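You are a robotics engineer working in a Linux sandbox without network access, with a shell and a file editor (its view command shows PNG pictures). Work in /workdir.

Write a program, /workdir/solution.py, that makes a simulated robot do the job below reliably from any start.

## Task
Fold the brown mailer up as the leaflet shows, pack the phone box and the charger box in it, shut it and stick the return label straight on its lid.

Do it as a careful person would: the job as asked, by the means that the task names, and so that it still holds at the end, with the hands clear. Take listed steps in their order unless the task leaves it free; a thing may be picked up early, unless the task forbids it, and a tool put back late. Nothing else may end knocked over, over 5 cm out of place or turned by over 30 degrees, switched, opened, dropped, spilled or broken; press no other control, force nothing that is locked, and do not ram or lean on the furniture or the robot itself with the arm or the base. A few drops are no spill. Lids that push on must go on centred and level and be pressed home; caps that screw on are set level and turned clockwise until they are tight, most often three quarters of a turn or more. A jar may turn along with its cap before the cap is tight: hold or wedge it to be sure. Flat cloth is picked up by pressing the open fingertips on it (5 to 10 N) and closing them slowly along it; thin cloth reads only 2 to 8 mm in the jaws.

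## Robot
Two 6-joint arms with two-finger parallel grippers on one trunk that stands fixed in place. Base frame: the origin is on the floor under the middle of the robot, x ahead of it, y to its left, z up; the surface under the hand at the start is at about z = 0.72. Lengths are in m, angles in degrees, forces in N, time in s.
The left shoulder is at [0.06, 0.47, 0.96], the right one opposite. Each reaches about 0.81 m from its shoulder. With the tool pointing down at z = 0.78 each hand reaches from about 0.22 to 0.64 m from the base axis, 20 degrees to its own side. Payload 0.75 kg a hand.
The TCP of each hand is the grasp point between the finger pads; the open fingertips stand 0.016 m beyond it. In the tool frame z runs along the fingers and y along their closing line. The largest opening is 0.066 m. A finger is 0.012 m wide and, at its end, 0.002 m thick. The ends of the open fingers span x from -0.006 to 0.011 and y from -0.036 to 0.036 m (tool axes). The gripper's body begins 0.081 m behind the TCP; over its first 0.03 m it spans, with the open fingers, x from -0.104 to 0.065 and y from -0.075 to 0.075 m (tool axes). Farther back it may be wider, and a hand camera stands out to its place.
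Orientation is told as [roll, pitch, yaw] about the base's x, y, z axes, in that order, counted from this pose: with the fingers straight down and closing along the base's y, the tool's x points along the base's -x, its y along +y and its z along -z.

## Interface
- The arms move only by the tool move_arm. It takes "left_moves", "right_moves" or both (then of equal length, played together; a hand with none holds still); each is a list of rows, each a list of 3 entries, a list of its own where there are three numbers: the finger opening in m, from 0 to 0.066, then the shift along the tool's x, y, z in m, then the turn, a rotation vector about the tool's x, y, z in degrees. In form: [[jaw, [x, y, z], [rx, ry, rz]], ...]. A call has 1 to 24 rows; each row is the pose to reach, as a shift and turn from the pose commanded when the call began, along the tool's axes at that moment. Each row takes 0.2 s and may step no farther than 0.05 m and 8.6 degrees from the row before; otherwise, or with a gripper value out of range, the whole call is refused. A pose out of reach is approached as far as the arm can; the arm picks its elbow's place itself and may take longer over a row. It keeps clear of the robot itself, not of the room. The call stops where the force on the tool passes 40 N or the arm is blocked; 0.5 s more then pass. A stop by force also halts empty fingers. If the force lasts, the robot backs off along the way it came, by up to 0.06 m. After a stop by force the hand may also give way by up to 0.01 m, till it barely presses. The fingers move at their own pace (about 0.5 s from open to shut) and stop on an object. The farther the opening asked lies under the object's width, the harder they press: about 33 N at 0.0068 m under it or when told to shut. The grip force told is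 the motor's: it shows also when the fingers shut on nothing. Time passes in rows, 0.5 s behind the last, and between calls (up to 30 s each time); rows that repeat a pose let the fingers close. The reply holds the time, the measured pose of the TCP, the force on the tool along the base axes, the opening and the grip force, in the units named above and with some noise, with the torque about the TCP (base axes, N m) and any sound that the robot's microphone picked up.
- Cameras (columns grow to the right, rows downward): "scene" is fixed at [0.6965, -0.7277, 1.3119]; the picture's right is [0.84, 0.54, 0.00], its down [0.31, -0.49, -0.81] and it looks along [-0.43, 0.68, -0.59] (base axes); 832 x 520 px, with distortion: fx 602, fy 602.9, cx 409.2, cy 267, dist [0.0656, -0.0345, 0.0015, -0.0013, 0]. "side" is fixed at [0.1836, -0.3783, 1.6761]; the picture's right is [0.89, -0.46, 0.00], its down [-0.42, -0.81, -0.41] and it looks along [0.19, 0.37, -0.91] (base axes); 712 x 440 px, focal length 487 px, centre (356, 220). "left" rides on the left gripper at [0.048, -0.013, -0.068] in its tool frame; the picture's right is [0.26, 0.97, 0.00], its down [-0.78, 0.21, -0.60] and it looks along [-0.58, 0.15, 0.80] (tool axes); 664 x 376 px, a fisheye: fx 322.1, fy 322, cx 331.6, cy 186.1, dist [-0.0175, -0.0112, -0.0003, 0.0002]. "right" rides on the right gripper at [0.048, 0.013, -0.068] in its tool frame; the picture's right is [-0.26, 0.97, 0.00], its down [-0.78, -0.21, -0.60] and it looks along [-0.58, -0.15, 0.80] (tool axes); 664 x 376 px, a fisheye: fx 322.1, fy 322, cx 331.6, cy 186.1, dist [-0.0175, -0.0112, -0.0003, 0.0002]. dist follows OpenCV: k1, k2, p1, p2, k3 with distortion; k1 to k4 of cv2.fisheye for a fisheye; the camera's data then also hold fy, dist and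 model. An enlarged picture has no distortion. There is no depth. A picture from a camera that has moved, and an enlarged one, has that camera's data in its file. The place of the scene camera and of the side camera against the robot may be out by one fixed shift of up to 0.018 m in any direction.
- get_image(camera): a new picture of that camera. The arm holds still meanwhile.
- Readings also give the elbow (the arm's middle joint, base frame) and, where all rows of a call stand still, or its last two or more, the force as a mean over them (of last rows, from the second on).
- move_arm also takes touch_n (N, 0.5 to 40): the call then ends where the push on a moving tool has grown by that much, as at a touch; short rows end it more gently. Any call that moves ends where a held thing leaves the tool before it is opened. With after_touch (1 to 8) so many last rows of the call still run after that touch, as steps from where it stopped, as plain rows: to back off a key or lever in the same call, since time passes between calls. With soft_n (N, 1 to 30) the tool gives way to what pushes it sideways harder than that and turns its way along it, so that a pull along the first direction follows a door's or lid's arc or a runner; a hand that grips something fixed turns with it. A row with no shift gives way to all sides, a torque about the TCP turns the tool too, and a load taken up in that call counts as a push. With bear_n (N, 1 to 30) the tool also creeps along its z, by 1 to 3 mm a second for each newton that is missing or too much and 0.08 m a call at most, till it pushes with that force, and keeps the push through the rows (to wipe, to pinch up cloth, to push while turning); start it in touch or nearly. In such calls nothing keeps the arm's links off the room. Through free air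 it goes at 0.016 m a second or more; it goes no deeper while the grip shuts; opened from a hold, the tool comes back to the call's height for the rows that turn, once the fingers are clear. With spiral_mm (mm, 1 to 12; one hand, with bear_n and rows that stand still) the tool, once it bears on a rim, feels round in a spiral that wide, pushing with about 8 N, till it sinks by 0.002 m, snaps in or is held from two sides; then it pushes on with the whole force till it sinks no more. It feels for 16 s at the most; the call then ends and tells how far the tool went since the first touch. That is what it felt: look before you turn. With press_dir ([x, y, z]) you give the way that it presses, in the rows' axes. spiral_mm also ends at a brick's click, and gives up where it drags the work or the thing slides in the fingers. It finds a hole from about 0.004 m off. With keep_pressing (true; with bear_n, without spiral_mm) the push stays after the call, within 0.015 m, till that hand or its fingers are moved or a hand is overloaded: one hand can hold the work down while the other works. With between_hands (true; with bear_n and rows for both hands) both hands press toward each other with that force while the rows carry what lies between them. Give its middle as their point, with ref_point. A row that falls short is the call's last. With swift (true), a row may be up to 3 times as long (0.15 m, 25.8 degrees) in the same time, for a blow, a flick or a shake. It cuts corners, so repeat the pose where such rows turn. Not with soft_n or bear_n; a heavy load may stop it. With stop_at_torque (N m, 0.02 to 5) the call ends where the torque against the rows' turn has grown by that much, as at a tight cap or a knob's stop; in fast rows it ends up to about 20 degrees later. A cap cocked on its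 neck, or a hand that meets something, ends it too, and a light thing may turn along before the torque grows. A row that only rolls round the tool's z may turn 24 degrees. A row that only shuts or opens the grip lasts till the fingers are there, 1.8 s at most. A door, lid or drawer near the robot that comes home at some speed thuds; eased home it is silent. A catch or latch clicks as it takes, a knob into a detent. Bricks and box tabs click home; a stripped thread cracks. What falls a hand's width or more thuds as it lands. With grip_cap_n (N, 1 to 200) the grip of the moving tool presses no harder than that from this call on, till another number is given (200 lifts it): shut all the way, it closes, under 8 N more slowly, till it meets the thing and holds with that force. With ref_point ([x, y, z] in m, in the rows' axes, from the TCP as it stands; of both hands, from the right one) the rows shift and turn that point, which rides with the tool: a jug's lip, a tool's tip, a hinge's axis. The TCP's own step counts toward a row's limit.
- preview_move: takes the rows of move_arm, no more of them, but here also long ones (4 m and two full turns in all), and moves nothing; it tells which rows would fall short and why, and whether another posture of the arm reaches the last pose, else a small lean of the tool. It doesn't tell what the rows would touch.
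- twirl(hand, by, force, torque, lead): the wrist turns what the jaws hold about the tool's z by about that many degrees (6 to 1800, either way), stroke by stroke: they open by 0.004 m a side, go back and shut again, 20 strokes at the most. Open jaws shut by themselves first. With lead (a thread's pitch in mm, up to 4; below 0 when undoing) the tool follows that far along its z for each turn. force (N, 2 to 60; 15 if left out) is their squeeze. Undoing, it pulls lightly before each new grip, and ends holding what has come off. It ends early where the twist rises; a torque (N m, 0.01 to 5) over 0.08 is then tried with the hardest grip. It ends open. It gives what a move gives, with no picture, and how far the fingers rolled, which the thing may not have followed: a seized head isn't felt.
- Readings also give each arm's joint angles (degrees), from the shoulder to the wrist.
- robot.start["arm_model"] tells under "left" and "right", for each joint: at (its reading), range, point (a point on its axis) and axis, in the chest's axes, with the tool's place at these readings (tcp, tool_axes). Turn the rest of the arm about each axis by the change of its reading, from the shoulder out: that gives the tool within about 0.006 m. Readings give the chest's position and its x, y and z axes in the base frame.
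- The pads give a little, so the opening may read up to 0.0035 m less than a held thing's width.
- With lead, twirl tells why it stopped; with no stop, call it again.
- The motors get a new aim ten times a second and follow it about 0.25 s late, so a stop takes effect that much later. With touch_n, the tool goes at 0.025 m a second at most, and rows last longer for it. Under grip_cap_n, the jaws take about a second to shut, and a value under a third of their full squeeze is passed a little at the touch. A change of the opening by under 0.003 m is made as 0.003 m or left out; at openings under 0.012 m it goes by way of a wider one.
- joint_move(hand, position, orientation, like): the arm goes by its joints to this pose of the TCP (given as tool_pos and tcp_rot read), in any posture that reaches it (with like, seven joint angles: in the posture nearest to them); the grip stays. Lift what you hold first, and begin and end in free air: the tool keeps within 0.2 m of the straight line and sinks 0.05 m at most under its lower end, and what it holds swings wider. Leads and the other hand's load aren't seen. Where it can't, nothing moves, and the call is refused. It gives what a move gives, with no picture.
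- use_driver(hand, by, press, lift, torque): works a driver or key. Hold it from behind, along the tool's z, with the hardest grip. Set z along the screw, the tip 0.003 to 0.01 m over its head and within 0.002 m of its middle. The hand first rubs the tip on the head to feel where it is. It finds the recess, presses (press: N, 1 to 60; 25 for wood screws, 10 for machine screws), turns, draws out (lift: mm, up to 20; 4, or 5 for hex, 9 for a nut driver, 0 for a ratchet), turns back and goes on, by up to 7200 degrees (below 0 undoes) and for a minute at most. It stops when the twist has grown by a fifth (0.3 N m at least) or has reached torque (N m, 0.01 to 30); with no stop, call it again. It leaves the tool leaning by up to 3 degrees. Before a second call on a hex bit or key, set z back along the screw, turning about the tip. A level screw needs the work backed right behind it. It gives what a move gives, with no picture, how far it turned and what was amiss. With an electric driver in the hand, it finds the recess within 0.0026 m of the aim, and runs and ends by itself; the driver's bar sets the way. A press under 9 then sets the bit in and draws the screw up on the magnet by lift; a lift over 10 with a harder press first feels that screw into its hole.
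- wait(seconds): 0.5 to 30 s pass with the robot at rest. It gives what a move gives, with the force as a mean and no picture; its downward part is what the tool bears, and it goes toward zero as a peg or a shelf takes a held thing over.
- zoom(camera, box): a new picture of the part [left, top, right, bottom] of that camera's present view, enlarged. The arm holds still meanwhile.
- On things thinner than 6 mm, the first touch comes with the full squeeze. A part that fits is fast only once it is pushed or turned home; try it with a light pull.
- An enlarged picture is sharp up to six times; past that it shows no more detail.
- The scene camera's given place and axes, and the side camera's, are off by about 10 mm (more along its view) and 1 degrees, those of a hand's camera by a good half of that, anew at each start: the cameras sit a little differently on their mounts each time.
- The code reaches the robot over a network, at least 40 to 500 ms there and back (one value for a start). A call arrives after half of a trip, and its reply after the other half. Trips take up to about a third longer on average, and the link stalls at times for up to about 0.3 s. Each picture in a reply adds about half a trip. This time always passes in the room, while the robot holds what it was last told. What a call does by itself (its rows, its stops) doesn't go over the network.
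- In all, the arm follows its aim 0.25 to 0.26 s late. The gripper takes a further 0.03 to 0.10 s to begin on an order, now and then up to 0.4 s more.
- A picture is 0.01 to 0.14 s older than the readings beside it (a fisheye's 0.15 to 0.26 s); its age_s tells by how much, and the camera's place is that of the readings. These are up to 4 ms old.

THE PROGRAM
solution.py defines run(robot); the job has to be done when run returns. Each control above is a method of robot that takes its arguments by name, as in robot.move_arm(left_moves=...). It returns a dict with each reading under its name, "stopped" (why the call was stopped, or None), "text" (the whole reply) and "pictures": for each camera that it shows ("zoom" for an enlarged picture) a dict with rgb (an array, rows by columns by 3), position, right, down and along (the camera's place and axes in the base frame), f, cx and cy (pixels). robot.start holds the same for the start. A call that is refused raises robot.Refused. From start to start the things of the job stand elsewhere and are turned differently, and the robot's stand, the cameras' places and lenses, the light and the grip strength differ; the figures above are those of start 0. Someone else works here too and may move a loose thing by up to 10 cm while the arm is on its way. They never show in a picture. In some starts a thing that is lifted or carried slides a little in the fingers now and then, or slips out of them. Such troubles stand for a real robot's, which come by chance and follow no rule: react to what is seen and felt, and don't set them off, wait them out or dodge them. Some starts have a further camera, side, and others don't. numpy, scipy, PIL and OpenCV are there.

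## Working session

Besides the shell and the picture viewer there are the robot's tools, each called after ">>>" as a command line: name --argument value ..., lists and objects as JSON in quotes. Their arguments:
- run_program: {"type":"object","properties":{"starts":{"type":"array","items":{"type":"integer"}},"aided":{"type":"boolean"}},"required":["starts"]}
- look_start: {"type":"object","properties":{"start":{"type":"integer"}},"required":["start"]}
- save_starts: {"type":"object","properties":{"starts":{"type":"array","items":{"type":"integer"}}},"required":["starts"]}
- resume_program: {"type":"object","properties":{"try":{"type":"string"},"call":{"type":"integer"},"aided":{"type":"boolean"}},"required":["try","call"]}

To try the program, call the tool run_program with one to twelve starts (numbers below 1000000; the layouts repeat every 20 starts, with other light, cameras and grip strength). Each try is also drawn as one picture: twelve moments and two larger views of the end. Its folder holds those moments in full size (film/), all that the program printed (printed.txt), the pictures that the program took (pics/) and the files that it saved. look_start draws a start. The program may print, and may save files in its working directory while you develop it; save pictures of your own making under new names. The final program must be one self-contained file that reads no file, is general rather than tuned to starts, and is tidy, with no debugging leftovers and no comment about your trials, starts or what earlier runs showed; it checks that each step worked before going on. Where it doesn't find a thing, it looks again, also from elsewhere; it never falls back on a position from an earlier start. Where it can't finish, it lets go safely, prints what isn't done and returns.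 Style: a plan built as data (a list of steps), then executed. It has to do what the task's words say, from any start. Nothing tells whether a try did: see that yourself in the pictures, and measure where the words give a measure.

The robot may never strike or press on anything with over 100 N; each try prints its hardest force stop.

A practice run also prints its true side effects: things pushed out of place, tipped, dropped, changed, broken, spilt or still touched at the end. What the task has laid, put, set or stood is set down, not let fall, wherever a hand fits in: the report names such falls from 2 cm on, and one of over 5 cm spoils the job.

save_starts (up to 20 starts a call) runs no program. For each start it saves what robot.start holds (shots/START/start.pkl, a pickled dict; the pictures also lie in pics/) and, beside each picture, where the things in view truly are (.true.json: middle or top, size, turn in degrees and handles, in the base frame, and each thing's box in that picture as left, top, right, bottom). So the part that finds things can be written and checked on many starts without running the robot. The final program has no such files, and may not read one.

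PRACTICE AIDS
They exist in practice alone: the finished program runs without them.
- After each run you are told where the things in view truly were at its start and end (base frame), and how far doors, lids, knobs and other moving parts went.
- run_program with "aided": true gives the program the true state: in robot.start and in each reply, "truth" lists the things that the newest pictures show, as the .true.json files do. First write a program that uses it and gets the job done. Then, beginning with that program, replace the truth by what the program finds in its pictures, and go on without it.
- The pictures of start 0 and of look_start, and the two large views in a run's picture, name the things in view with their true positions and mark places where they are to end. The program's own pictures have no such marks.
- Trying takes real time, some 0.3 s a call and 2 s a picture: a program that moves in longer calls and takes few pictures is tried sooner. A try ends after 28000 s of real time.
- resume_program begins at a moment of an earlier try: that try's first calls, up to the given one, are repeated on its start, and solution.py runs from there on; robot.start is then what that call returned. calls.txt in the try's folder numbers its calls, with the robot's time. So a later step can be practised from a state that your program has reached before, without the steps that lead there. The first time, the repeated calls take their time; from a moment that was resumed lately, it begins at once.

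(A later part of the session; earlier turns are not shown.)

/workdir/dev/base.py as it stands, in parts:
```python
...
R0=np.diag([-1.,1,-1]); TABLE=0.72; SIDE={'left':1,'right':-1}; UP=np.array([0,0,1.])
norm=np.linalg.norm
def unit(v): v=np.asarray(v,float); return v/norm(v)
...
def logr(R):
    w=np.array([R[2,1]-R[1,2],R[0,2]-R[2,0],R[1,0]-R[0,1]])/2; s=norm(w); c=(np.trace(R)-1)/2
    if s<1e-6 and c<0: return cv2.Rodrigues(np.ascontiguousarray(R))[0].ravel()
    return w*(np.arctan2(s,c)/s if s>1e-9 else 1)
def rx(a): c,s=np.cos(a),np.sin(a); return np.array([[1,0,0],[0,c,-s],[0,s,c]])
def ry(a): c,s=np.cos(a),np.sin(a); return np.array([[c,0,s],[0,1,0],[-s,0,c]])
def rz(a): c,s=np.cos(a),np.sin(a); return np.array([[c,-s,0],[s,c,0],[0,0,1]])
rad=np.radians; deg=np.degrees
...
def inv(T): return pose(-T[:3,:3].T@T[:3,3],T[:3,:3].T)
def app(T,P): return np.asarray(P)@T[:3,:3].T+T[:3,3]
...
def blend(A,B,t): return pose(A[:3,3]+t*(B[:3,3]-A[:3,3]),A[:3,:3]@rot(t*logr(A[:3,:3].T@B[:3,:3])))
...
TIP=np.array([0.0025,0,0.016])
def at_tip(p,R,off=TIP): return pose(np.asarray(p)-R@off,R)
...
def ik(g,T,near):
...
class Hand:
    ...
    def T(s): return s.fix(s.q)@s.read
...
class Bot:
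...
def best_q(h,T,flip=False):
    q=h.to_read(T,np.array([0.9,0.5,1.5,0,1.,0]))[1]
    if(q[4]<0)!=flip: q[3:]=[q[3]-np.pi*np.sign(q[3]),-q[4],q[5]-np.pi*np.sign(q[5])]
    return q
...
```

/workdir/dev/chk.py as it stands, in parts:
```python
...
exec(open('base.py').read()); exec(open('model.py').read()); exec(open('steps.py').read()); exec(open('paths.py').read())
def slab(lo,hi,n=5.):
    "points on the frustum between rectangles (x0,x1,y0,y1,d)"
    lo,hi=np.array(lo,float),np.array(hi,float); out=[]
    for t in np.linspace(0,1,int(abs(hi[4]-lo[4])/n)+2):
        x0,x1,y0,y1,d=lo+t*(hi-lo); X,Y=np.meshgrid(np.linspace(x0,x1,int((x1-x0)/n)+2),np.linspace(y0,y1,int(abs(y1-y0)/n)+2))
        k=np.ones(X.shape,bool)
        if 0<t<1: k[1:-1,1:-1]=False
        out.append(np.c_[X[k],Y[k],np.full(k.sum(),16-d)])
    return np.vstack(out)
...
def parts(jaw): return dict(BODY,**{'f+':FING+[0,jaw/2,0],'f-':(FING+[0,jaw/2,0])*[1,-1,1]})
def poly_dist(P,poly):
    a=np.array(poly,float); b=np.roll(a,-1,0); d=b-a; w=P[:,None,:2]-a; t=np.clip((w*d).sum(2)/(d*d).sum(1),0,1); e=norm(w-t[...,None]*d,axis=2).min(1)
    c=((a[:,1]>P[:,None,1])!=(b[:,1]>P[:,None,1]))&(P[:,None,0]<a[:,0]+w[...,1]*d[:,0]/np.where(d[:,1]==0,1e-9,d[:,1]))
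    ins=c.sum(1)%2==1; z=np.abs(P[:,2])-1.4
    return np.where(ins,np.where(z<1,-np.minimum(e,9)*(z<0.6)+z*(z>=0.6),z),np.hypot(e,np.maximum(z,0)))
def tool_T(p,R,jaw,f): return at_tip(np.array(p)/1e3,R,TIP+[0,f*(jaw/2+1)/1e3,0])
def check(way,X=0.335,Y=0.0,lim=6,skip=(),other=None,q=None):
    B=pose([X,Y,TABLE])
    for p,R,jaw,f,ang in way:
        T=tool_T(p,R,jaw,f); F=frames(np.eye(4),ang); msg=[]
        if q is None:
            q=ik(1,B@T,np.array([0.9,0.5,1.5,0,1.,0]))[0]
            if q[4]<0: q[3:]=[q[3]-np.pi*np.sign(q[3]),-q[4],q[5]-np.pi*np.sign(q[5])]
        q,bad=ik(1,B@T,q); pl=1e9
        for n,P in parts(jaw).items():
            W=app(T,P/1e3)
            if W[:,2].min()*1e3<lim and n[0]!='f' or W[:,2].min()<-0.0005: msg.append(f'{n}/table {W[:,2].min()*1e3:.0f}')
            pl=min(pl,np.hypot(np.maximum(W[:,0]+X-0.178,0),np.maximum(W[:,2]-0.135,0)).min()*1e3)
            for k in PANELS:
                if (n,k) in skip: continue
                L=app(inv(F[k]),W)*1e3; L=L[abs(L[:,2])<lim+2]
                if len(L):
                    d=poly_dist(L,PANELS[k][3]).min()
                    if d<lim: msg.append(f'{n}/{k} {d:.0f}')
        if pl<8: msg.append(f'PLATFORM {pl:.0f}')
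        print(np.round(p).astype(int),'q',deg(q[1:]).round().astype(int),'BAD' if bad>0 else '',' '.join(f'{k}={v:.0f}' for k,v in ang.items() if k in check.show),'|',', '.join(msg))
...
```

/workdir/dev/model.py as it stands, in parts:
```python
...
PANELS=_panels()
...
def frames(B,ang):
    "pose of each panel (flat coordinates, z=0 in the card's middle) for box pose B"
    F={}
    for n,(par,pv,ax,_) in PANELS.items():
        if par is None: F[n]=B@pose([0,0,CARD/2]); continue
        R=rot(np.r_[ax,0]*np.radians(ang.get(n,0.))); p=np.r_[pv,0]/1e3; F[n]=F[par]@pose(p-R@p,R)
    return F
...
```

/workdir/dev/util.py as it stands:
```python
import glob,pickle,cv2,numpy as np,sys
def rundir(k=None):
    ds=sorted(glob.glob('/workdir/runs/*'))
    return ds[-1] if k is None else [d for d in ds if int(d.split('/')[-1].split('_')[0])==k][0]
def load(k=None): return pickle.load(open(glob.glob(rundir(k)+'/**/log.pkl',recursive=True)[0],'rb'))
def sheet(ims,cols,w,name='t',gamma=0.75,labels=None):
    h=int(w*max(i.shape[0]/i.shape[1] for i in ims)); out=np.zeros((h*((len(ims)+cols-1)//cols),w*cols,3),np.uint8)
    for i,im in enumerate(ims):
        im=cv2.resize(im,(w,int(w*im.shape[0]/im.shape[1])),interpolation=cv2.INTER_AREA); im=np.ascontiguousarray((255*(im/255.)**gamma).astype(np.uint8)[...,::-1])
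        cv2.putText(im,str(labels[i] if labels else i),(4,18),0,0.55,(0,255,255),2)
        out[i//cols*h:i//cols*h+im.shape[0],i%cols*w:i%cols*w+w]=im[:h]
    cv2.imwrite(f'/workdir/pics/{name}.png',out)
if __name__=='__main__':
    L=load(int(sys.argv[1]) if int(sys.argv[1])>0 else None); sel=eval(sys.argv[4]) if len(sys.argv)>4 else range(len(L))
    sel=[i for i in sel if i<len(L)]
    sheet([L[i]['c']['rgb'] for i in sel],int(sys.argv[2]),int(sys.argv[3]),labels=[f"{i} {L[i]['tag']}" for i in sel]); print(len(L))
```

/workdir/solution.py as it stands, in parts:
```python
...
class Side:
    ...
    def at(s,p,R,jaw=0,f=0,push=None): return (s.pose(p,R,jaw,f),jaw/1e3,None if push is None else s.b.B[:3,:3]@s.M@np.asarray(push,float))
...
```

```bash
cd /workdir/dev; python3 -c "
from util import *
import glob
fs=sorted(glob.glob(rundir(31)+'/film/*.png')); print([f.split('/')[-1] for f in fs])
L=load(31); ims=[cv2.imread(f)[...,::-1] for f in (fs[4],fs[6],fs[7])]+[L[i]['c']['rgb'] for i in(7,14,-1)]
sheet(ims,3,640)"
```

```text
['00_155s.png', '01_164s.png', '02_173s.png', '03_181s.png', '04_190s.png', '05_201s.png', '06_213s.png', '07_226s.png', '08_239s.png', '09_252s.png', '10_266s.png', '11_273s.png']
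```

View /workdir/pics/t.png

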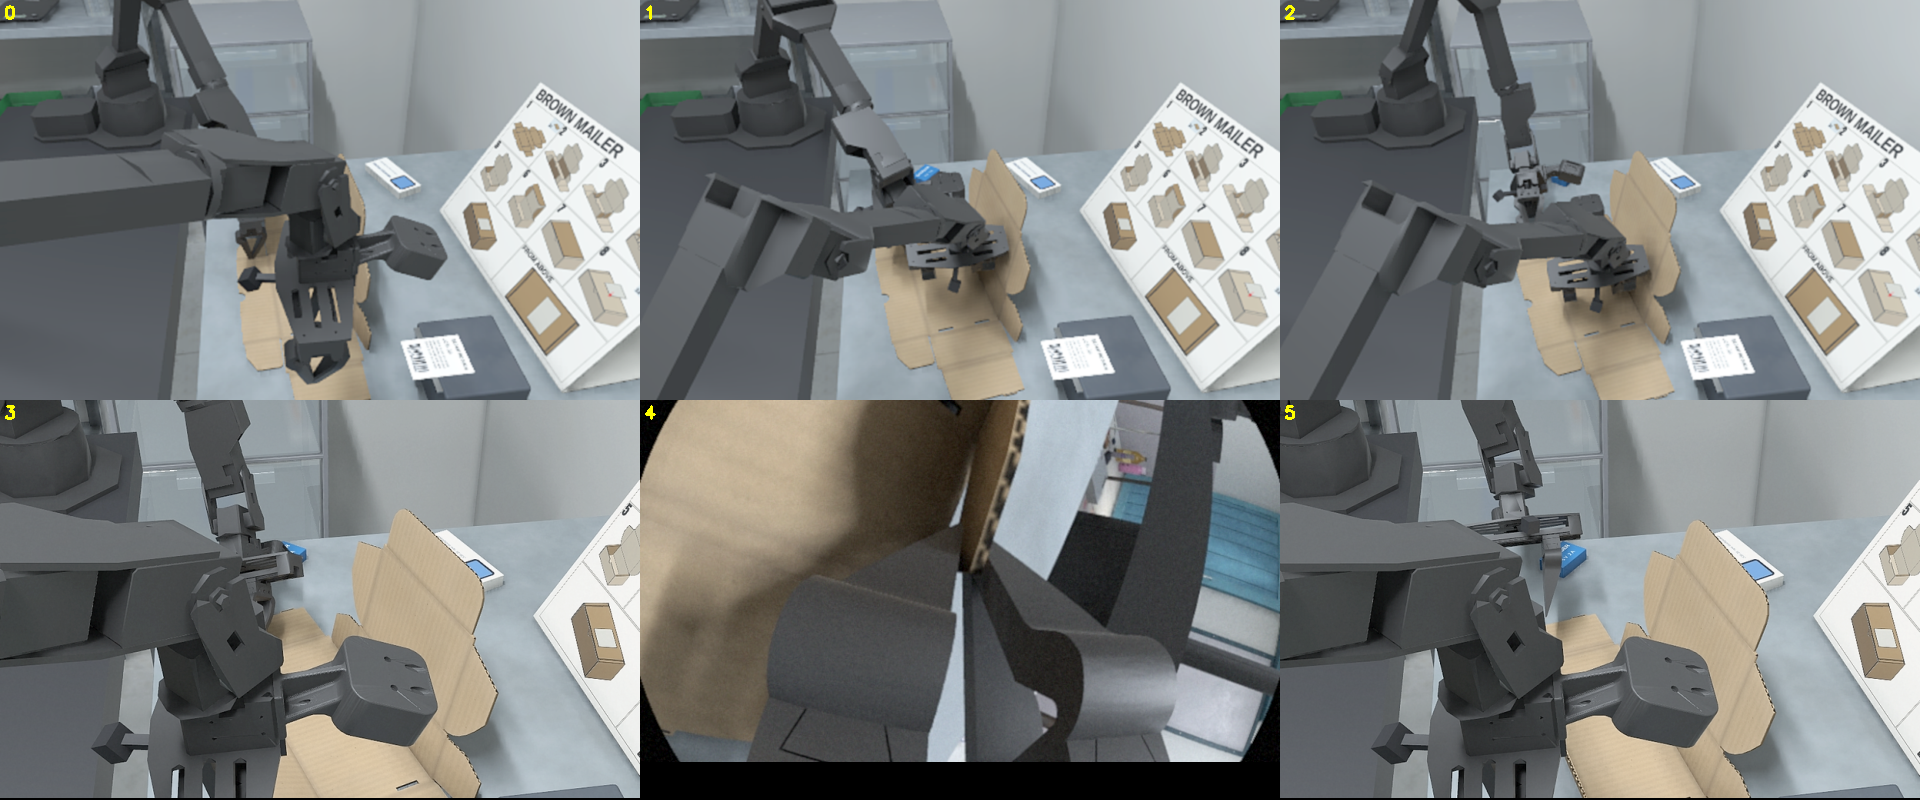

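```bash
cd /workdir/dev; cat > paths.py <<'E'
MIRROR=np.diag([1.,-1,1])
def lean(u=0,v=0,spin=0):
    "hand leaning toward +v by v, then toward +u by u; spin 0 closes along v, 180 too but with the camera toward +u"
    return ry(rad(u))@rx(-rad(v))@rz(rad(spin))@R0
def tool(a,c):
    "hand whose wrist lies along a and whose fingers close along c"
    z=-unit(a); y=unit(c-z*(z@c)); return np.c_[np.cross(y,z),y,z]
class W:
    "a waypoint in the mailer's frame, in mm, for the left hand: the tip of finger f (0: between them) at p"
    def __init__(s,p,R,jaw=0,f=0,cmd=None,push=None,**ang): s.p=np.array(p,float); s.R=R; s.jaw=jaw; s.f=f; s.cmd=jaw if cmd is None else cmd; s.push=push; s.ang=ang
    def but(s,d=(0,0,0),back=0,**kw):
        w=W(s.p+d-back*s.R[:,2],s.R,s.jaw,s.f,s.cmd); w.__dict__.update(kw); return w
    def off(s,g=1): return TIP+[0,g*s.f*(s.jaw/2+1)/1e3,0]
    def pose(s,g=1): M=MIRROR if g<0 else np.eye(3); return at_tip(M@s.p/1e3,M@s.R@M,s.off(g))
def panel_frame(name,ang): F=frames(np.eye(4),ang)[name]; return F[:3,:3],lambda p:app(F,np.array(p)/1e3)*1e3
def ear_grip(wall,th,e,beta,jaw=3,cmd=0):
    "the hand on an ear that is bent by e on a wall at th, turned by beta toward the wall's top"
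    ang={wall:th,wall+'_earL':e}; R,loc=panel_frame(wall+'_earL',ang); g=1 if wall=='back' else -1; a=np.array([g*np.sin(rad(beta)),np.cos(rad(beta)),0])
    return W(loc(np.array([g*86,120,-2.4])-6*a),R@tool(a,-UP),jaw,1,cmd,**ang)
WALL_TURN={'front':((0,42,0),(20,42,8),(45,36,28),(70,20,42),(90,0,47),(105,-7,47),(120,-13,47),(135,-17,47),(154,-20,47)),
           'back':((0,42,30),(20,38,30),(45,26,30),(70,12,30),(90,0,30),(105,-5,30),(120,-12,30),(135,-19,30),(154,-25,30))}
def wall_strokes(wall):
    turn=[ear_grip(wall,*k) for k in WALL_TURN[wall]]; R=ear_grip(wall,0,35,WALL_TURN[wall][0][2]).R; a=unit(-R[:,2]*[1,1,0]); p=turn[0].p*[1,1,0]+a*5
    return [W(p+a*38+[0,0,4.5],R,66,1),W(p+a*30+[0,0,2.5],R,66,1),W(p+[0,0,4],R,66,1)],turn
def pinch_stroke(u,edge,top,spin=0,span=61):
    f=1 if spin else -1
    return [W((u,edge-span-1,2.8),lean(0,-a,spin),span-5*(a/50)**2,f) for a in(-2.4,0,3,7,12,18,24,30,36) if a<=top]
def ear_stroke(wall):
    g=1 if wall=='back' else -1; way=[]
    keys={'front':((-18,36,2,5),(20,34,5,10),(55,28,8,18),(90,22,12,22),(120,17,18,18),(145,15,20,12),(166,15,20,8)),
          'back':((-20,26,-20,40),(15,24,-22,38),(50,22,-26,32),(90,20,-28,24),(120,17,-28,18),(145,15,-28,12),(166,15,-28,8))}[wall]
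    for a,z,lu,lv in keys: way.append(W((g*(57.5-35*np.sin(rad(a))),95+35*np.cos(rad(a)),z),lean(lu,lv,180),**{wall+'_earL':max(a+8,0)}))
    return way
def side_strokes():
    R=lean(0,45,180); u=-8
    lift=[W((u,232,4.5),R,50,-1),W((u,226,2.5),R,50,-1),W((u,206,4),R,50,-1)]
    lift+=[W((u,98+r*np.cos(rad(a)),r*np.sin(rad(a))),R,50,-1,outerL=o,topL=t,innerL=t) for a,r,o,t in((15,105,10,10),(35,103,28,12),(55,102,48,14),(75,100,66,16),(95,97,86,18),(112,92,90,30),(122,88,90,37))]
    roll=[W((u,v,z),lean(0,t,180),jaw,1,outerL=o,topL=k,innerL=k) for v,z,t,jaw,o,k in((178,88,42,60,46,14),(150,88,42,60,48,15),(120,92,42,60,65,18),(90,92,40,60,85,20),(65,80,36,60,90,33),(50,64,30,58,90,46),(52,48,22,54,90,55),(60,34,12,42,90,66),(72,24,4,28,90,78),(86,18,0,14,90,88))]
    return lift,roll
HOLD_FLAT=W((10,15,2.8),lean(0,25)@rz(-np.pi/2),60)
HOLD=W((-5,25,2.8),lean(-8,0,180)@rx(rad(0)),60)
E
cat > steps.py <<'E'
class Side:
    "one hand, driven by waypoints that are mirrored for the right hand"
    def __init__(s,b,name): s.b=b; s.n=name; s.h=b.h[name]; s.g=SIDE[name]; s.M=MIRROR if s.g<0 else np.eye(3); s.tag='L' if s.g>0 else 'R'
    def pose(s,w): return s.b.B@w.pose(s.g)
    def go(s,*way,**kw):
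        s.h.at=way[-1].off(s.g); s.b.way=(s,way)
        r=s.b.move(**{s.n:[(s.pose(w),w.cmd/1e3,None if w.push is None else s.b.B[:3,:3]@s.M@np.asarray(w.push,float)) for w in way]},**kw)
        for w in way: s.b.ang.update({k.replace('L',s.tag):a for k,a in w.ang.items()})
        s.b.way=None; s.at=way[-1]; return r
    def tip(s,f=0): return (s.M@app(inv(s.b.B),app(s.h.T,TIP+[0,s.g*f*(s.h.width/2+0.001),0]))*1e3).round(1)
    def perch(s,R,jaw=60): return W((-25,185,135),R,jaw)
    def reach(s,w,*via,flip=False,settle=True):
        "from the perch beside the mailer to w, by way of via"
        b=s.b; T=s.pose(s.perch(w.R))
        if flip!=(s.h.qc[4]<0): b.swing(s.n,T,flip)
        else: b.jmove(**{s.n:(T,w.cmd/1e3)})
        s.go(*via,w,step=0.025,hold=1)
        if settle: b.settle(s.n)
    def leave(s,*via):
        s.go(*via,s.perch(via[-1].R,via[-1].cmd),step=0.03); s.h.trim=np.zeros(6)
    def press(s,w,force,**kw):
        s.reach(w.but((0,0,7)),w.but((0,10,95)),**kw); s.go(w,w.but(push=(0,0,-force)),step=0.004,hold=1)
    def lift(s):
        w=s.at; s.go(w.but(push=(0,0,0)),w.but((0,0,12)),step=0.01); s.leave(w.but((0,10,95)))
def pinch(s,way):
    "the inner finger bears on the card while the outer one picks the flap's edge up"
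    s.press(way[0].but(jaw=66,cmd=66),9)
    s.go(way[0].but(cmd=way[0].jaw-5),hold=3,grip_cap_n=7); print('pinch',s.h.width,s.h.grip,s.tip(way[0].f),s.tip(-way[0].f))
    d=s.h.width*1e3-way[0].jaw
    s.go(*[w.but(jaw=w.jaw+d,cmd=w.jaw+d-5) for w in way[1:]],turn=8,hold=1); print('  up',s.h.width,s.h.grip)
    w=s.at; s.go(w.but((0,0,2),push=(0,0,0)),hold=1)
    s.go(w.but((0,0,10),jaw=66,cmd=66),step=0.005); s.leave(w.but((0,15,90),jaw=66,cmd=66))
def raise_wall(s,o,wall):
    b=s.b; under,turn=wall_strokes(wall)
    pinch(s,pinch_stroke(85 if wall=='back' else -85,146.5,30)); b.ang[wall+'_ear'+s.tag]=14; look(b,s.n,'pinched'); follow(b)
    o.press(HOLD_FLAT,12)
    s.reach(under[0],under[0].but((0,0,60)),flip=wall=='back'); s.go(*under[1:],step=0.008)
    s.go(turn[0].but(cmd=3),step=0.005); s.go(turn[0],hold=3,grip_cap_n=200); look(b,s.n,f'grip {s.tip(1)} {s.h.width}')
    k=1 if wall=='back' else 4
    if k>1: s.go(*turn[1:k],step=0.008,turn=5,hold=1); look(b,s.n,f'mid {s.tip(1)} {s.h.width}')
    o.lift()
    s.go(*turn[k:],step=0.008,turn=5,hold=2); look(b,s.n,f'top {s.tip(1)} {s.h.width}')
    s.go(*turn[-2:3:-1],step=0.008,turn=6); w=s.at.but(jaw=30,cmd=30,f=0); s.go(w,hold=2); s.leave(w.but(back=50)); b.ang[wall]=86
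    look(b,s.n,wall); follow(b)
def fold_ears(s,o):
    b=s.b; o.press(HOLD,14)
    for wall in('back','front'):
        way=ear_stroke(wall); s.reach(way[0],way[0].but((0,15,0),back=70),settle=False); s.go(*way[1:],step=0.01,hold=1); look(b,s.n,f'{wall} ear {s.tip()}')
        s.go(*way[-2:1:-1],step=0.012); s.leave(s.at.but(back=70)); b.ang[wall+'_ear'+s.tag]=90; look(b,s.n,'rest')
    o.lift(); follow(b)
E
cat > dry.py <<'E'
"dry run of the steps with a perfect robot; reports what the hands would touch"
import sys
for f in('base','model','paths','steps'): exec(open(f+'.py').read())
src=open('chk.py').read(); exec(src[src.index('def slab'):src.index('def tool_T')])
def look(*a,**k): pass
def follow(b): pass
class Dry:
    def __init__(s,X=0.338,Y=0.05,yaw=0):
        s.B=pose([X,Y,TABLE],rz(rad(yaw))); s.ang={}; s.h={n:Hand(n) for n in SIDE}; s.way=None; s.seen={}; s.t=0
        for n,h in s.h.items(): h.goal=pose([0.33,0.32*h.g+0.02,1.0],R0); h.qc=h.q=best_q0(h,h.goal); h.jaw=h.width=0.066; h.grip=0; h.read=h.goal
    jmove=Bot.jmove
    def settle(s,*a,**k): pass
    def swing(s,n,T,flip): h=s.h[n]; h.qc=h.q=best_q(h,T,flip); h.goal=h.read=T; s.note('swing q',1e9)
    def note(s,k,d):
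        import inspect; st=[f'{f.function}:{f.lineno}' for f in inspect.stack(0) if f.function not in('note','move','check','go','<module>','jmove')]
        k=('/'.join(st[::-1]),k)
        if d<6: s.seen[k]=min(d,s.seen.get(k,1e9))
    def move(s,left=None,right=None,step=0.03,turn=7,hold=0,**kw):
        for n,w in(('left',left),('right',right)):
            if w is None: continue
            h=s.h[n]; ang=dict(s.ang)
            for i,x in enumerate(w if isinstance(w,list) else[w]):
                x=(x if isinstance(x,tuple) else(x,))+(None,); T=h.goal if x[0] is None else x[0]; j=h.jaw if x[1] is None else x[1]; a1=dict(ang)
                if s.way: a1.update({k.replace('L',s.way[0].tag):a for k,a in s.way[1][i].ang.items()}); j=s.way[1][i].jaw/1e3
                s.t+=0.2*np.ceil(max(norm(T[:3,3]-h.goal[:3,3])/step,deg(norm(logr(T[:3,:3].T@h.goal[:3,:3])))/turn,1))
                k=int(max(norm(T[:3,3]-h.goal[:3,3])/0.015,deg(norm(logr(T[:3,:3].T@h.goal[:3,:3])))/8))+1
                for t in np.arange(1,k+1)/k: s.check(h,blend(h.goal,T,t),h.jaw+t*(j-h.jaw),{m:ang.get(m,0)+t*(a1[m]-ang.get(m,0)) for m in a1})
                h.goal=h.read=T; h.jaw=h.width=j; ang=a1
        s.t+=0.8+0.2*hold
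    def check(s,h,T,jaw,ang):
        import inspect; free=any(f.function in('reach','leave','jmove') for f in inspect.stack(0))
        q,bad=ik(h.g,T,h.qc)
        if bad>0 or abs(q[4])<0.15: s.note(f'{h.name[0]} RANGE {deg(q).round(-1).astype(int)}',0)
        h.qc=h.q=q; F=frames(s.B,ang); o=s.h['left' if h.g<0 else 'right']; allp=[]
        for n,P in parts(jaw*1e3).items():
            P=P[::2]; Wd=app(T,P/1e3); allp.append(Wd[::4]); fin=n[0]=='f'
            if not fin: s.note(f'{h.name[0]} {n}/table',(Wd[:,2].min()-TABLE)*1e3-12)
            s.note(f'{h.name[0]} {n}/PLATFORM',np.hypot(np.maximum(Wd[:,0]-0.178,0),np.maximum(Wd[:,2]-0.855,0)).min()*1e3)
            if fin and not free: continue
            for k in PANELS:
                L=app(inv(F[k]),Wd)*1e3; L=L[abs(L[:,2])<8]
                if len(L) and not(fin and abs(F[k][2,2])>0.99): s.note(f'{h.name[0]} {n}/{k}',poly_dist(L,PANELS[k][3]).min()+3*fin)
        from scipy.spatial import cKDTree
        d=cKDTree(np.vstack([app(o.goal,P[::6]/1e3) for P in parts(o.jaw*1e3).values()])).query(np.vstack(allp))[0].min()*1e3
        s.note(f'{h.name[0]} HANDS(-15)',d-15)
    def report(s):
        by={}
        for (w,k),d in s.seen.items(): by.setdefault(w,[]).append(f'{k} {d:.0f}')
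        for w,v in by.items(): print(w,'|',', '.join(v))
        s.seen={}; print('-- t',round(s.t))
def best_q0(h,T): h.qc=h.q=np.array([0.9,0.5,1.5,0,1.,0]); return best_q(h,T)
_p=print
def print(*a):
    if not str(a[0]).strip().startswith(('pinch ','pinch','up')) or '|' in a: _p(*a)
b=Dry(); L,R=Side(b,'left'),Side(b,'right')
exec(sys.argv[1]); b.report()
E
time python3 dry.py "raise_wall(L,R,'front'); raise_wall(L,R,'back'); b.report(); fold_ears(L,R); fold_ears(R,L)"
```

```text
Traceback (most recent call last):
  File "/workdir/dev/dry.py", line 56, in <module>
    exec(sys.argv[1]); b.report()
    ~~~~^^^^^^^^^^^^^
  File "<string>", line 1, in <module>
  File "<string>", line 35, in raise_wall
  File "<string>", line 28, in pinch
  File "/workdir/dev/dry.py", line 54, in print
    if not str(a[0]).strip().startswith(('pinch ','pinch','up')) or '|' in a: _p(*a)
                                                                    ^^^^^^^^
ValueError: The truth value of an array with more than one element is ambiguous. Use a.any() or a.all()

real	0m1.554s
user	0m1.378s
sys	0m0.142s
```

```bash
cd /workdir/dev; sed -i "s/ or '|' in a: _p/ or len(a)>1 and str(a[1])=='|': _p/" dry.py; python3 - <<'E'
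s=open('/workdir/dev/dry.py').read()
s=s.replace("import inspect; st=[f'{f.function}:{f.lineno}' for f in inspect.stack(0) if f.function not in('note','move','check','go','<module>','jmove')]\n        k=('/'.join(st[::-1]),k)\n        if d<6: s.seen[k]=min(d,s.seen.get(k,1e9))",
"if d>=6: return\n        st=[f'{f}:{l}' for f,l in stack() if f not in('note','move','check','go','<module>','jmove')]\n        k=('/'.join(st[::-1]),k); s.seen[k]=min(d,s.seen.get(k,1e9))")
s=s.replace("import inspect; free=any(f.function in('reach','leave','jmove') for f in inspect.stack(0))","free=any(f in('reach','leave','jmove') for f,l in stack())")
s=s.replace("class Dry:","def stack():\n    f=sys._getframe(1)\n    while f: yield f.f_code.co_name,f.f_lineno; f=f.f_back\nclass Dry:")
open('/workdir/dev/dry.py','w').write(s)
E
time python3 dry.py "raise_wall(L,R,'front'); b.report(); raise_wall(L,R,'back'); b.report(); fold_ears(L,R); b.report(); fold_ears(R,L)"
```

```text
raise_wall:42 | l rail/table 3
-- t 59
raise_wall:38 | l rail/table 4
raise_wall:42 | l eye/table -3
raise_wall:43 | l eye/table -3
-- t 113
fold_ears:48/reach:17 | l f+/back_earL -6, l f-/back_earL -6, l f+/front_earL -6, l f-/front_earL -4
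fold_ears:48 | l RANGE [ 50  30 130 190  10  30] 0, l RANGE [ 50  30 120 220  10  10] 0, l HANDS(-15) -14, l RANGE [ 50  30 120 250  10 -20] 0, l RANGE [ 50  30 120 270  10 -40] 0, l RANGE [ 60  30 110 290  20 -60] 0, l eye/wingL -9, l RANGE [ 60  40 110 300  20 -70] 0, l eye/lid -9
fold_ears:49 | l RANGE [ 60  30 110 290  20 -60] 0, l eye/wingL -9, l HANDS(-15) -14, l RANGE [ 50  30 120 270  10 -40] 0, l RANGE [ 50  30 120 250  10 -20] 0, l RANGE [ 50  30 120 220  10  10] 0, l RANGE [ 50  30 130 190  10  30] 0, l eye/lid 3
fold_ears:49/leave:20 | l f+/back_earL 4, l f+/front_earL 4
-- t 175
fold_ears:48/reach:17 | r f+/back_earR -6, r f-/back_earR -6, r f+/front_earR -4, r f-/front_earR -6
fold_ears:48 | r RANGE [ 60  40 110 210  10  20] 0, r RANGE [ 60  40 110 260  10 -30] 0, r RANGE [ 60  40 100 290  10 -60] 0, r HANDS(-15) -14, r RANGE [ 60  40 100 300  20 -70] 0, r RANGE [ 60  40 100 310  20 -80] 0, r RANGE [ 60  40  90 320  30 -80] 0, r RANGE [ 60  50  80 320  30 -90] 0, r eye/lid -9, r eye/wingR -9
fold_ears:49 | r RANGE [ 60  40  90 320  30 -80] 0, r HANDS(-15) -14, r RANGE [ 60  40 100 310  20 -80] 0, r RANGE [ 60  40 100 300  20 -70] 0, r RANGE [ 60  40 100 290  10 -60] 0, r RANGE [ 60  40 110 260  10 -30] 0, r RANGE [ 60  40 110 210  10  20] 0, r eye/lid -9, r eye/wingR -9
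fold_ears:49/leave:20 | r f-/back_earR 4, r RANGE [ 50  20 130 170  10  60] 0, r RANGE [ 50  20 130 160  10  60] 0, r RANGE [ 50  10 130 160  10  70] 0, r RANGE [ 50  10 130 150   0  70] 0, r RANGE [ 50  10 140 130   0  90] 0, r f-/front_earR 4
fold_ears:48/reach:16 | r RANGE [ 50  10 130 130   0  90] 0, r RANGE [ 50  10 130 130   0  80] 0, r RANGE [ 50  10 130 120  10  80] 0, r RANGE [ 50  10 130 120  10  70] 0
-- t 246
real	0m6.021s
user	0m6.139s
sys	0m0.072s
```

```bash
cd /workdir/dev; python3 - <<'E'
s=open('paths.py').read()
i=s.index("    keys={'front':((-18"); j=s.index("    for a,z,lu,lv in keys")
s=s[:i]+"""    keys={'front':((-36,38,0,8),(15,34,5,10),(55,28,8,16),(90,22,12,18),(120,17,18,12),(145,15,20,6),(166,15,20,0)),
          'back':((-36,26,0,40),(15,26,-3,36),(50,24,-9,26),(88,20,-15,14),(120,17,-23,3),(145,15,-28,-3),(166,15,-30,-5))}[wall]
"""+s[j:]
s=s.replace("HOLD=W((-5,25,2.8),lean(-8,0,180)@rx(rad(0)),60)","HOLD=W((-5,35,3.2),lean(-8,22,180))")
open('paths.py','w').write(s)
E
python3 dry.py "b.ang.update(front=86,back=86); fold_ears(L,R); b.report(); fold_ears(R,L)"
```

```text
fold_ears:48/reach:17 | l rail/wingL 2
fold_ears:48 | l rail/wingL -1, l RANGE [ 40  30 120  40  10 190] 0, l eye/wingL -9, l RANGE [ 50  30 120 -10  10 230] 0, l RANGE [ 50  30 110 -30  20 260] 0, l RANGE [ 60  30 110 -40  30 270] 0, l RANGE [ 60  40 110 -40  30 280] 0, l RANGE [ 60  40 100 -50  40 280] 0, l HANDS(-15) -3, l eye/lid 1
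fold_ears:49 | l RANGE [ 60  40 100 -50  40 280] 0, l HANDS(-15) -2, l RANGE [ 60  40 110 -40  30 280] 0, l RANGE [ 60  30 110 -40  30 270] 0, l RANGE [ 50  30 110 -30  20 260] 0, l eye/wingL -9, l RANGE [ 50  30 120 -10  10 230] 0, l RANGE [ 40  30 120  40  10 190] 0, l eye/lid 1
fold_ears:49/leave:20 | l f+/back_earL 4, l RANGE [ 30   0 140  40  30 180] 0, l f+/front_earL 2
-- t 63
fold_ears:48/reach:17 | r rail/wingR 2
fold_ears:48 | r rail/wingR -1, r eye/wingR -9, r RANGE [ 50  40 100  40  20 190] 0, r RANGE [ 50  40 100  10  20 220] 0, r RANGE [ 60  40 100 -10  20 240] 0, r eye/lid -9, r RANGE [ 60  40  90 -20  30 260] 0, r RANGE [ 60  50  90 -30  40 260] 0, r RANGE [ 60  50  80 -30  40 270] 0, r RANGE [ 70  50  80 -40  50 270] 0, r HANDS(-15) -5, r RANGE [ 70  50  70 -40  50 270] 0
fold_ears:49 | r RANGE [ 70  50  80 -40  50 270] 0, r HANDS(-15) -2, r RANGE [ 60  50  80 -30  40 270] 0, r RANGE [ 60  50  90 -30  40 260] 0, r RANGE [ 60  40  90 -20  30 260] 0, r eye/wingR -9, r RANGE [ 60  40 100 -10  20 240] 0, r eye/lid -9, r RANGE [ 50  40 100  10  20 220] 0, r RANGE [ 50  40 100  40  20 190] 0
fold_ears:49/leave:20 | r RANGE [ 50  30 110  40  20 190] 0, r eye/wingR -1, r f-/back_earR 4, r RANGE [ 50  30 110  30  20 190] 0, r RANGE [ 50  30 110  30  20 200] 0, r RANGE [ 50  20 110  30  20 200] 0, r RANGE [ 50  20 120  30  20 200] 0, r RANGE [ 50  10 120  30  20 200] 0, r RANGE [ 50  10 120  30  30 200] 0, r f-/front_earR 2
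fold_ears:48/reach:16 | r RANGE [ 50  10 120  30  30 200] 0, r RANGE [ 50  10 120  30  30 190] 0, r RANGE [ 50  10 120  30  30 180] 0
-- t 124
```

```bash
cd /workdir/dev; python3 - <<'E'
s=open('paths.py').read()
i=s.index("def ear_stroke"); j=s.index("def side_strokes")
s=s[:i]+'''def ear_stroke(wall):
    "one finger sweeps the ear round and squeezes it to the wall, the other backs the wall"
    g,a=(1,(-0.24,0.79,0.56)) if wall=='back' else(-1,(0,0.7,0.7)); R=tool(a,np.array([1.,0,0]))
    keys={'back':((76,132,30,4,0),(50,130,28,16,20),(30,116,25,38,55),(23,96,22,46,90),(29,76,20,44,125),(40,67,19,32,148),(49,66,19,20,163)),
          'front':((74,130,28,4,0),(50,130,28,16,20),(30,116,26,34,55),(23,96,24,41,90),(29,76,22,35,125),(40,67,22,23,148),(49,65,22,12,163))}[wall]
    return [W((g*u,v,z),R,jaw,-g,**{wall+'_earL':e}) for u,v,z,jaw,e in keys]
'''+s[j:]
open('paths.py','w').write(s)
s=open('steps.py').read()
s=s.replace("way[0].but((0,15,0),back=70),settle=False)","way[0].but(back=60),flip=True)")
open('steps.py','w').write(s)
E
python3 dry.py "b.ang.update(front=86,back=86); fold_ears(L,R); b.report(); fold_ears(R,L)"
```

```text
fold_ears:48/reach:17 | l f-/back_earL 4
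fold_ears:48 | l eye/table -1, l rail/wingL 5
fold_ears:49 | l eye/table 0
-- t 39
fold_ears:48/reach:17 | r f+/back_earR 4
fold_ears:48 | r eye/table 3, r rail/wingR 5
fold_ears:49 | r eye/table 4
-- t 70
```

```bash
cd /workdir/dev; python3 - <<'E'
s=open('paths.py').read()
s=s.replace("R=lean(0,45,180); u=-8","R=lean(8,45,180); u=-22").replace("lean(0,t,180),jaw,1,outerL","lean(10,t,180),jaw,1,outerL")
open('paths.py','w').write(s)
s=open('steps.py').read()
s+='''def fold_side(s,o):
    b=s.b; lift,roll=side_strokes()
    o.press(HOLD,14)
    s.reach(lift[0],lift[0].but((0,0,60)),flip=True); s.go(*lift[1:3],step=0.008); s.go(*lift[3:],step=0.015,hold=1); look(b,s.n,f'lifted {s.tip(-1)}')
    s.go(*lift[-2:5:-1],step=0.02); s.go(s.at.but(back=50),roll[0].but(back=10,ang=dict(outerL=46,topL=14,innerL=14)),roll[0],hold=1); look(b,s.n,'rest')
    for w in roll[1:]: s.go(w,step=0.01,hold=1); look(b,s.n,f'{w.p} {s.tip(1)}')
    b.r.wait(seconds=0.5); s.go(s.at.but(cmd=0),hold=4); look(b,s.n,f'squeezed {s.h.width}')
    w=s.at.but(f=0,d=(0,8,0),jaw=36,cmd=36); s.go(w,hold=2); s.leave(w.but((0,0,70))); look(b,s.n,'done')
    o.lift(); follow(b)
'''
open('steps.py','w').write(s)
s=open('dry.py').read()
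s=s.replace("    jmove=Bot.jmove","    jmove=Bot.jmove\n    class r: wait=lambda seconds:0")
open('dry.py','w').write(s)
E
python3 dry.py "b.ang.update(front=86,back=86,front_earL=90,front_earR=90,back_earL=90,back_earR=90,innerL=16,innerR=16); fold_side(L,R); b.report(); fold_side(R,L)"
echo; python3 dry.py "b.ang.update(front=86,back=86); pinch(L,pinch_stroke(-20,220.2,36,180)); pinch(R,pinch_stroke(-20,220.2,36,180));b.report(); b.ang.update(back=0); pinch(L,pinch_stroke(0,220.2,36)); pinch(R,pinch_stroke(0,220.2,36))"
```

```text
fold_side:56 | l eye/wingL 4
fold_side:57 | l eye/wingL 4
fold_side:58 | l eye/wingL 4
fold_side:58/leave:20 | l eye/wingL 5
-- t 48
fold_side:53/press:22/reach:17 | l f-/innerL 4
fold_side:56 | r eye/lid 4, r eye/wingR 4
fold_side:57 | r eye/lid 4, r eye/wingR 4
fold_side:58 | r eye/lid 4, r eye/wingR 4
fold_side:58/leave:20 | r eye/lid 5, r eye/wingR 5
-- t 88

-- t 39
-- t 79
```

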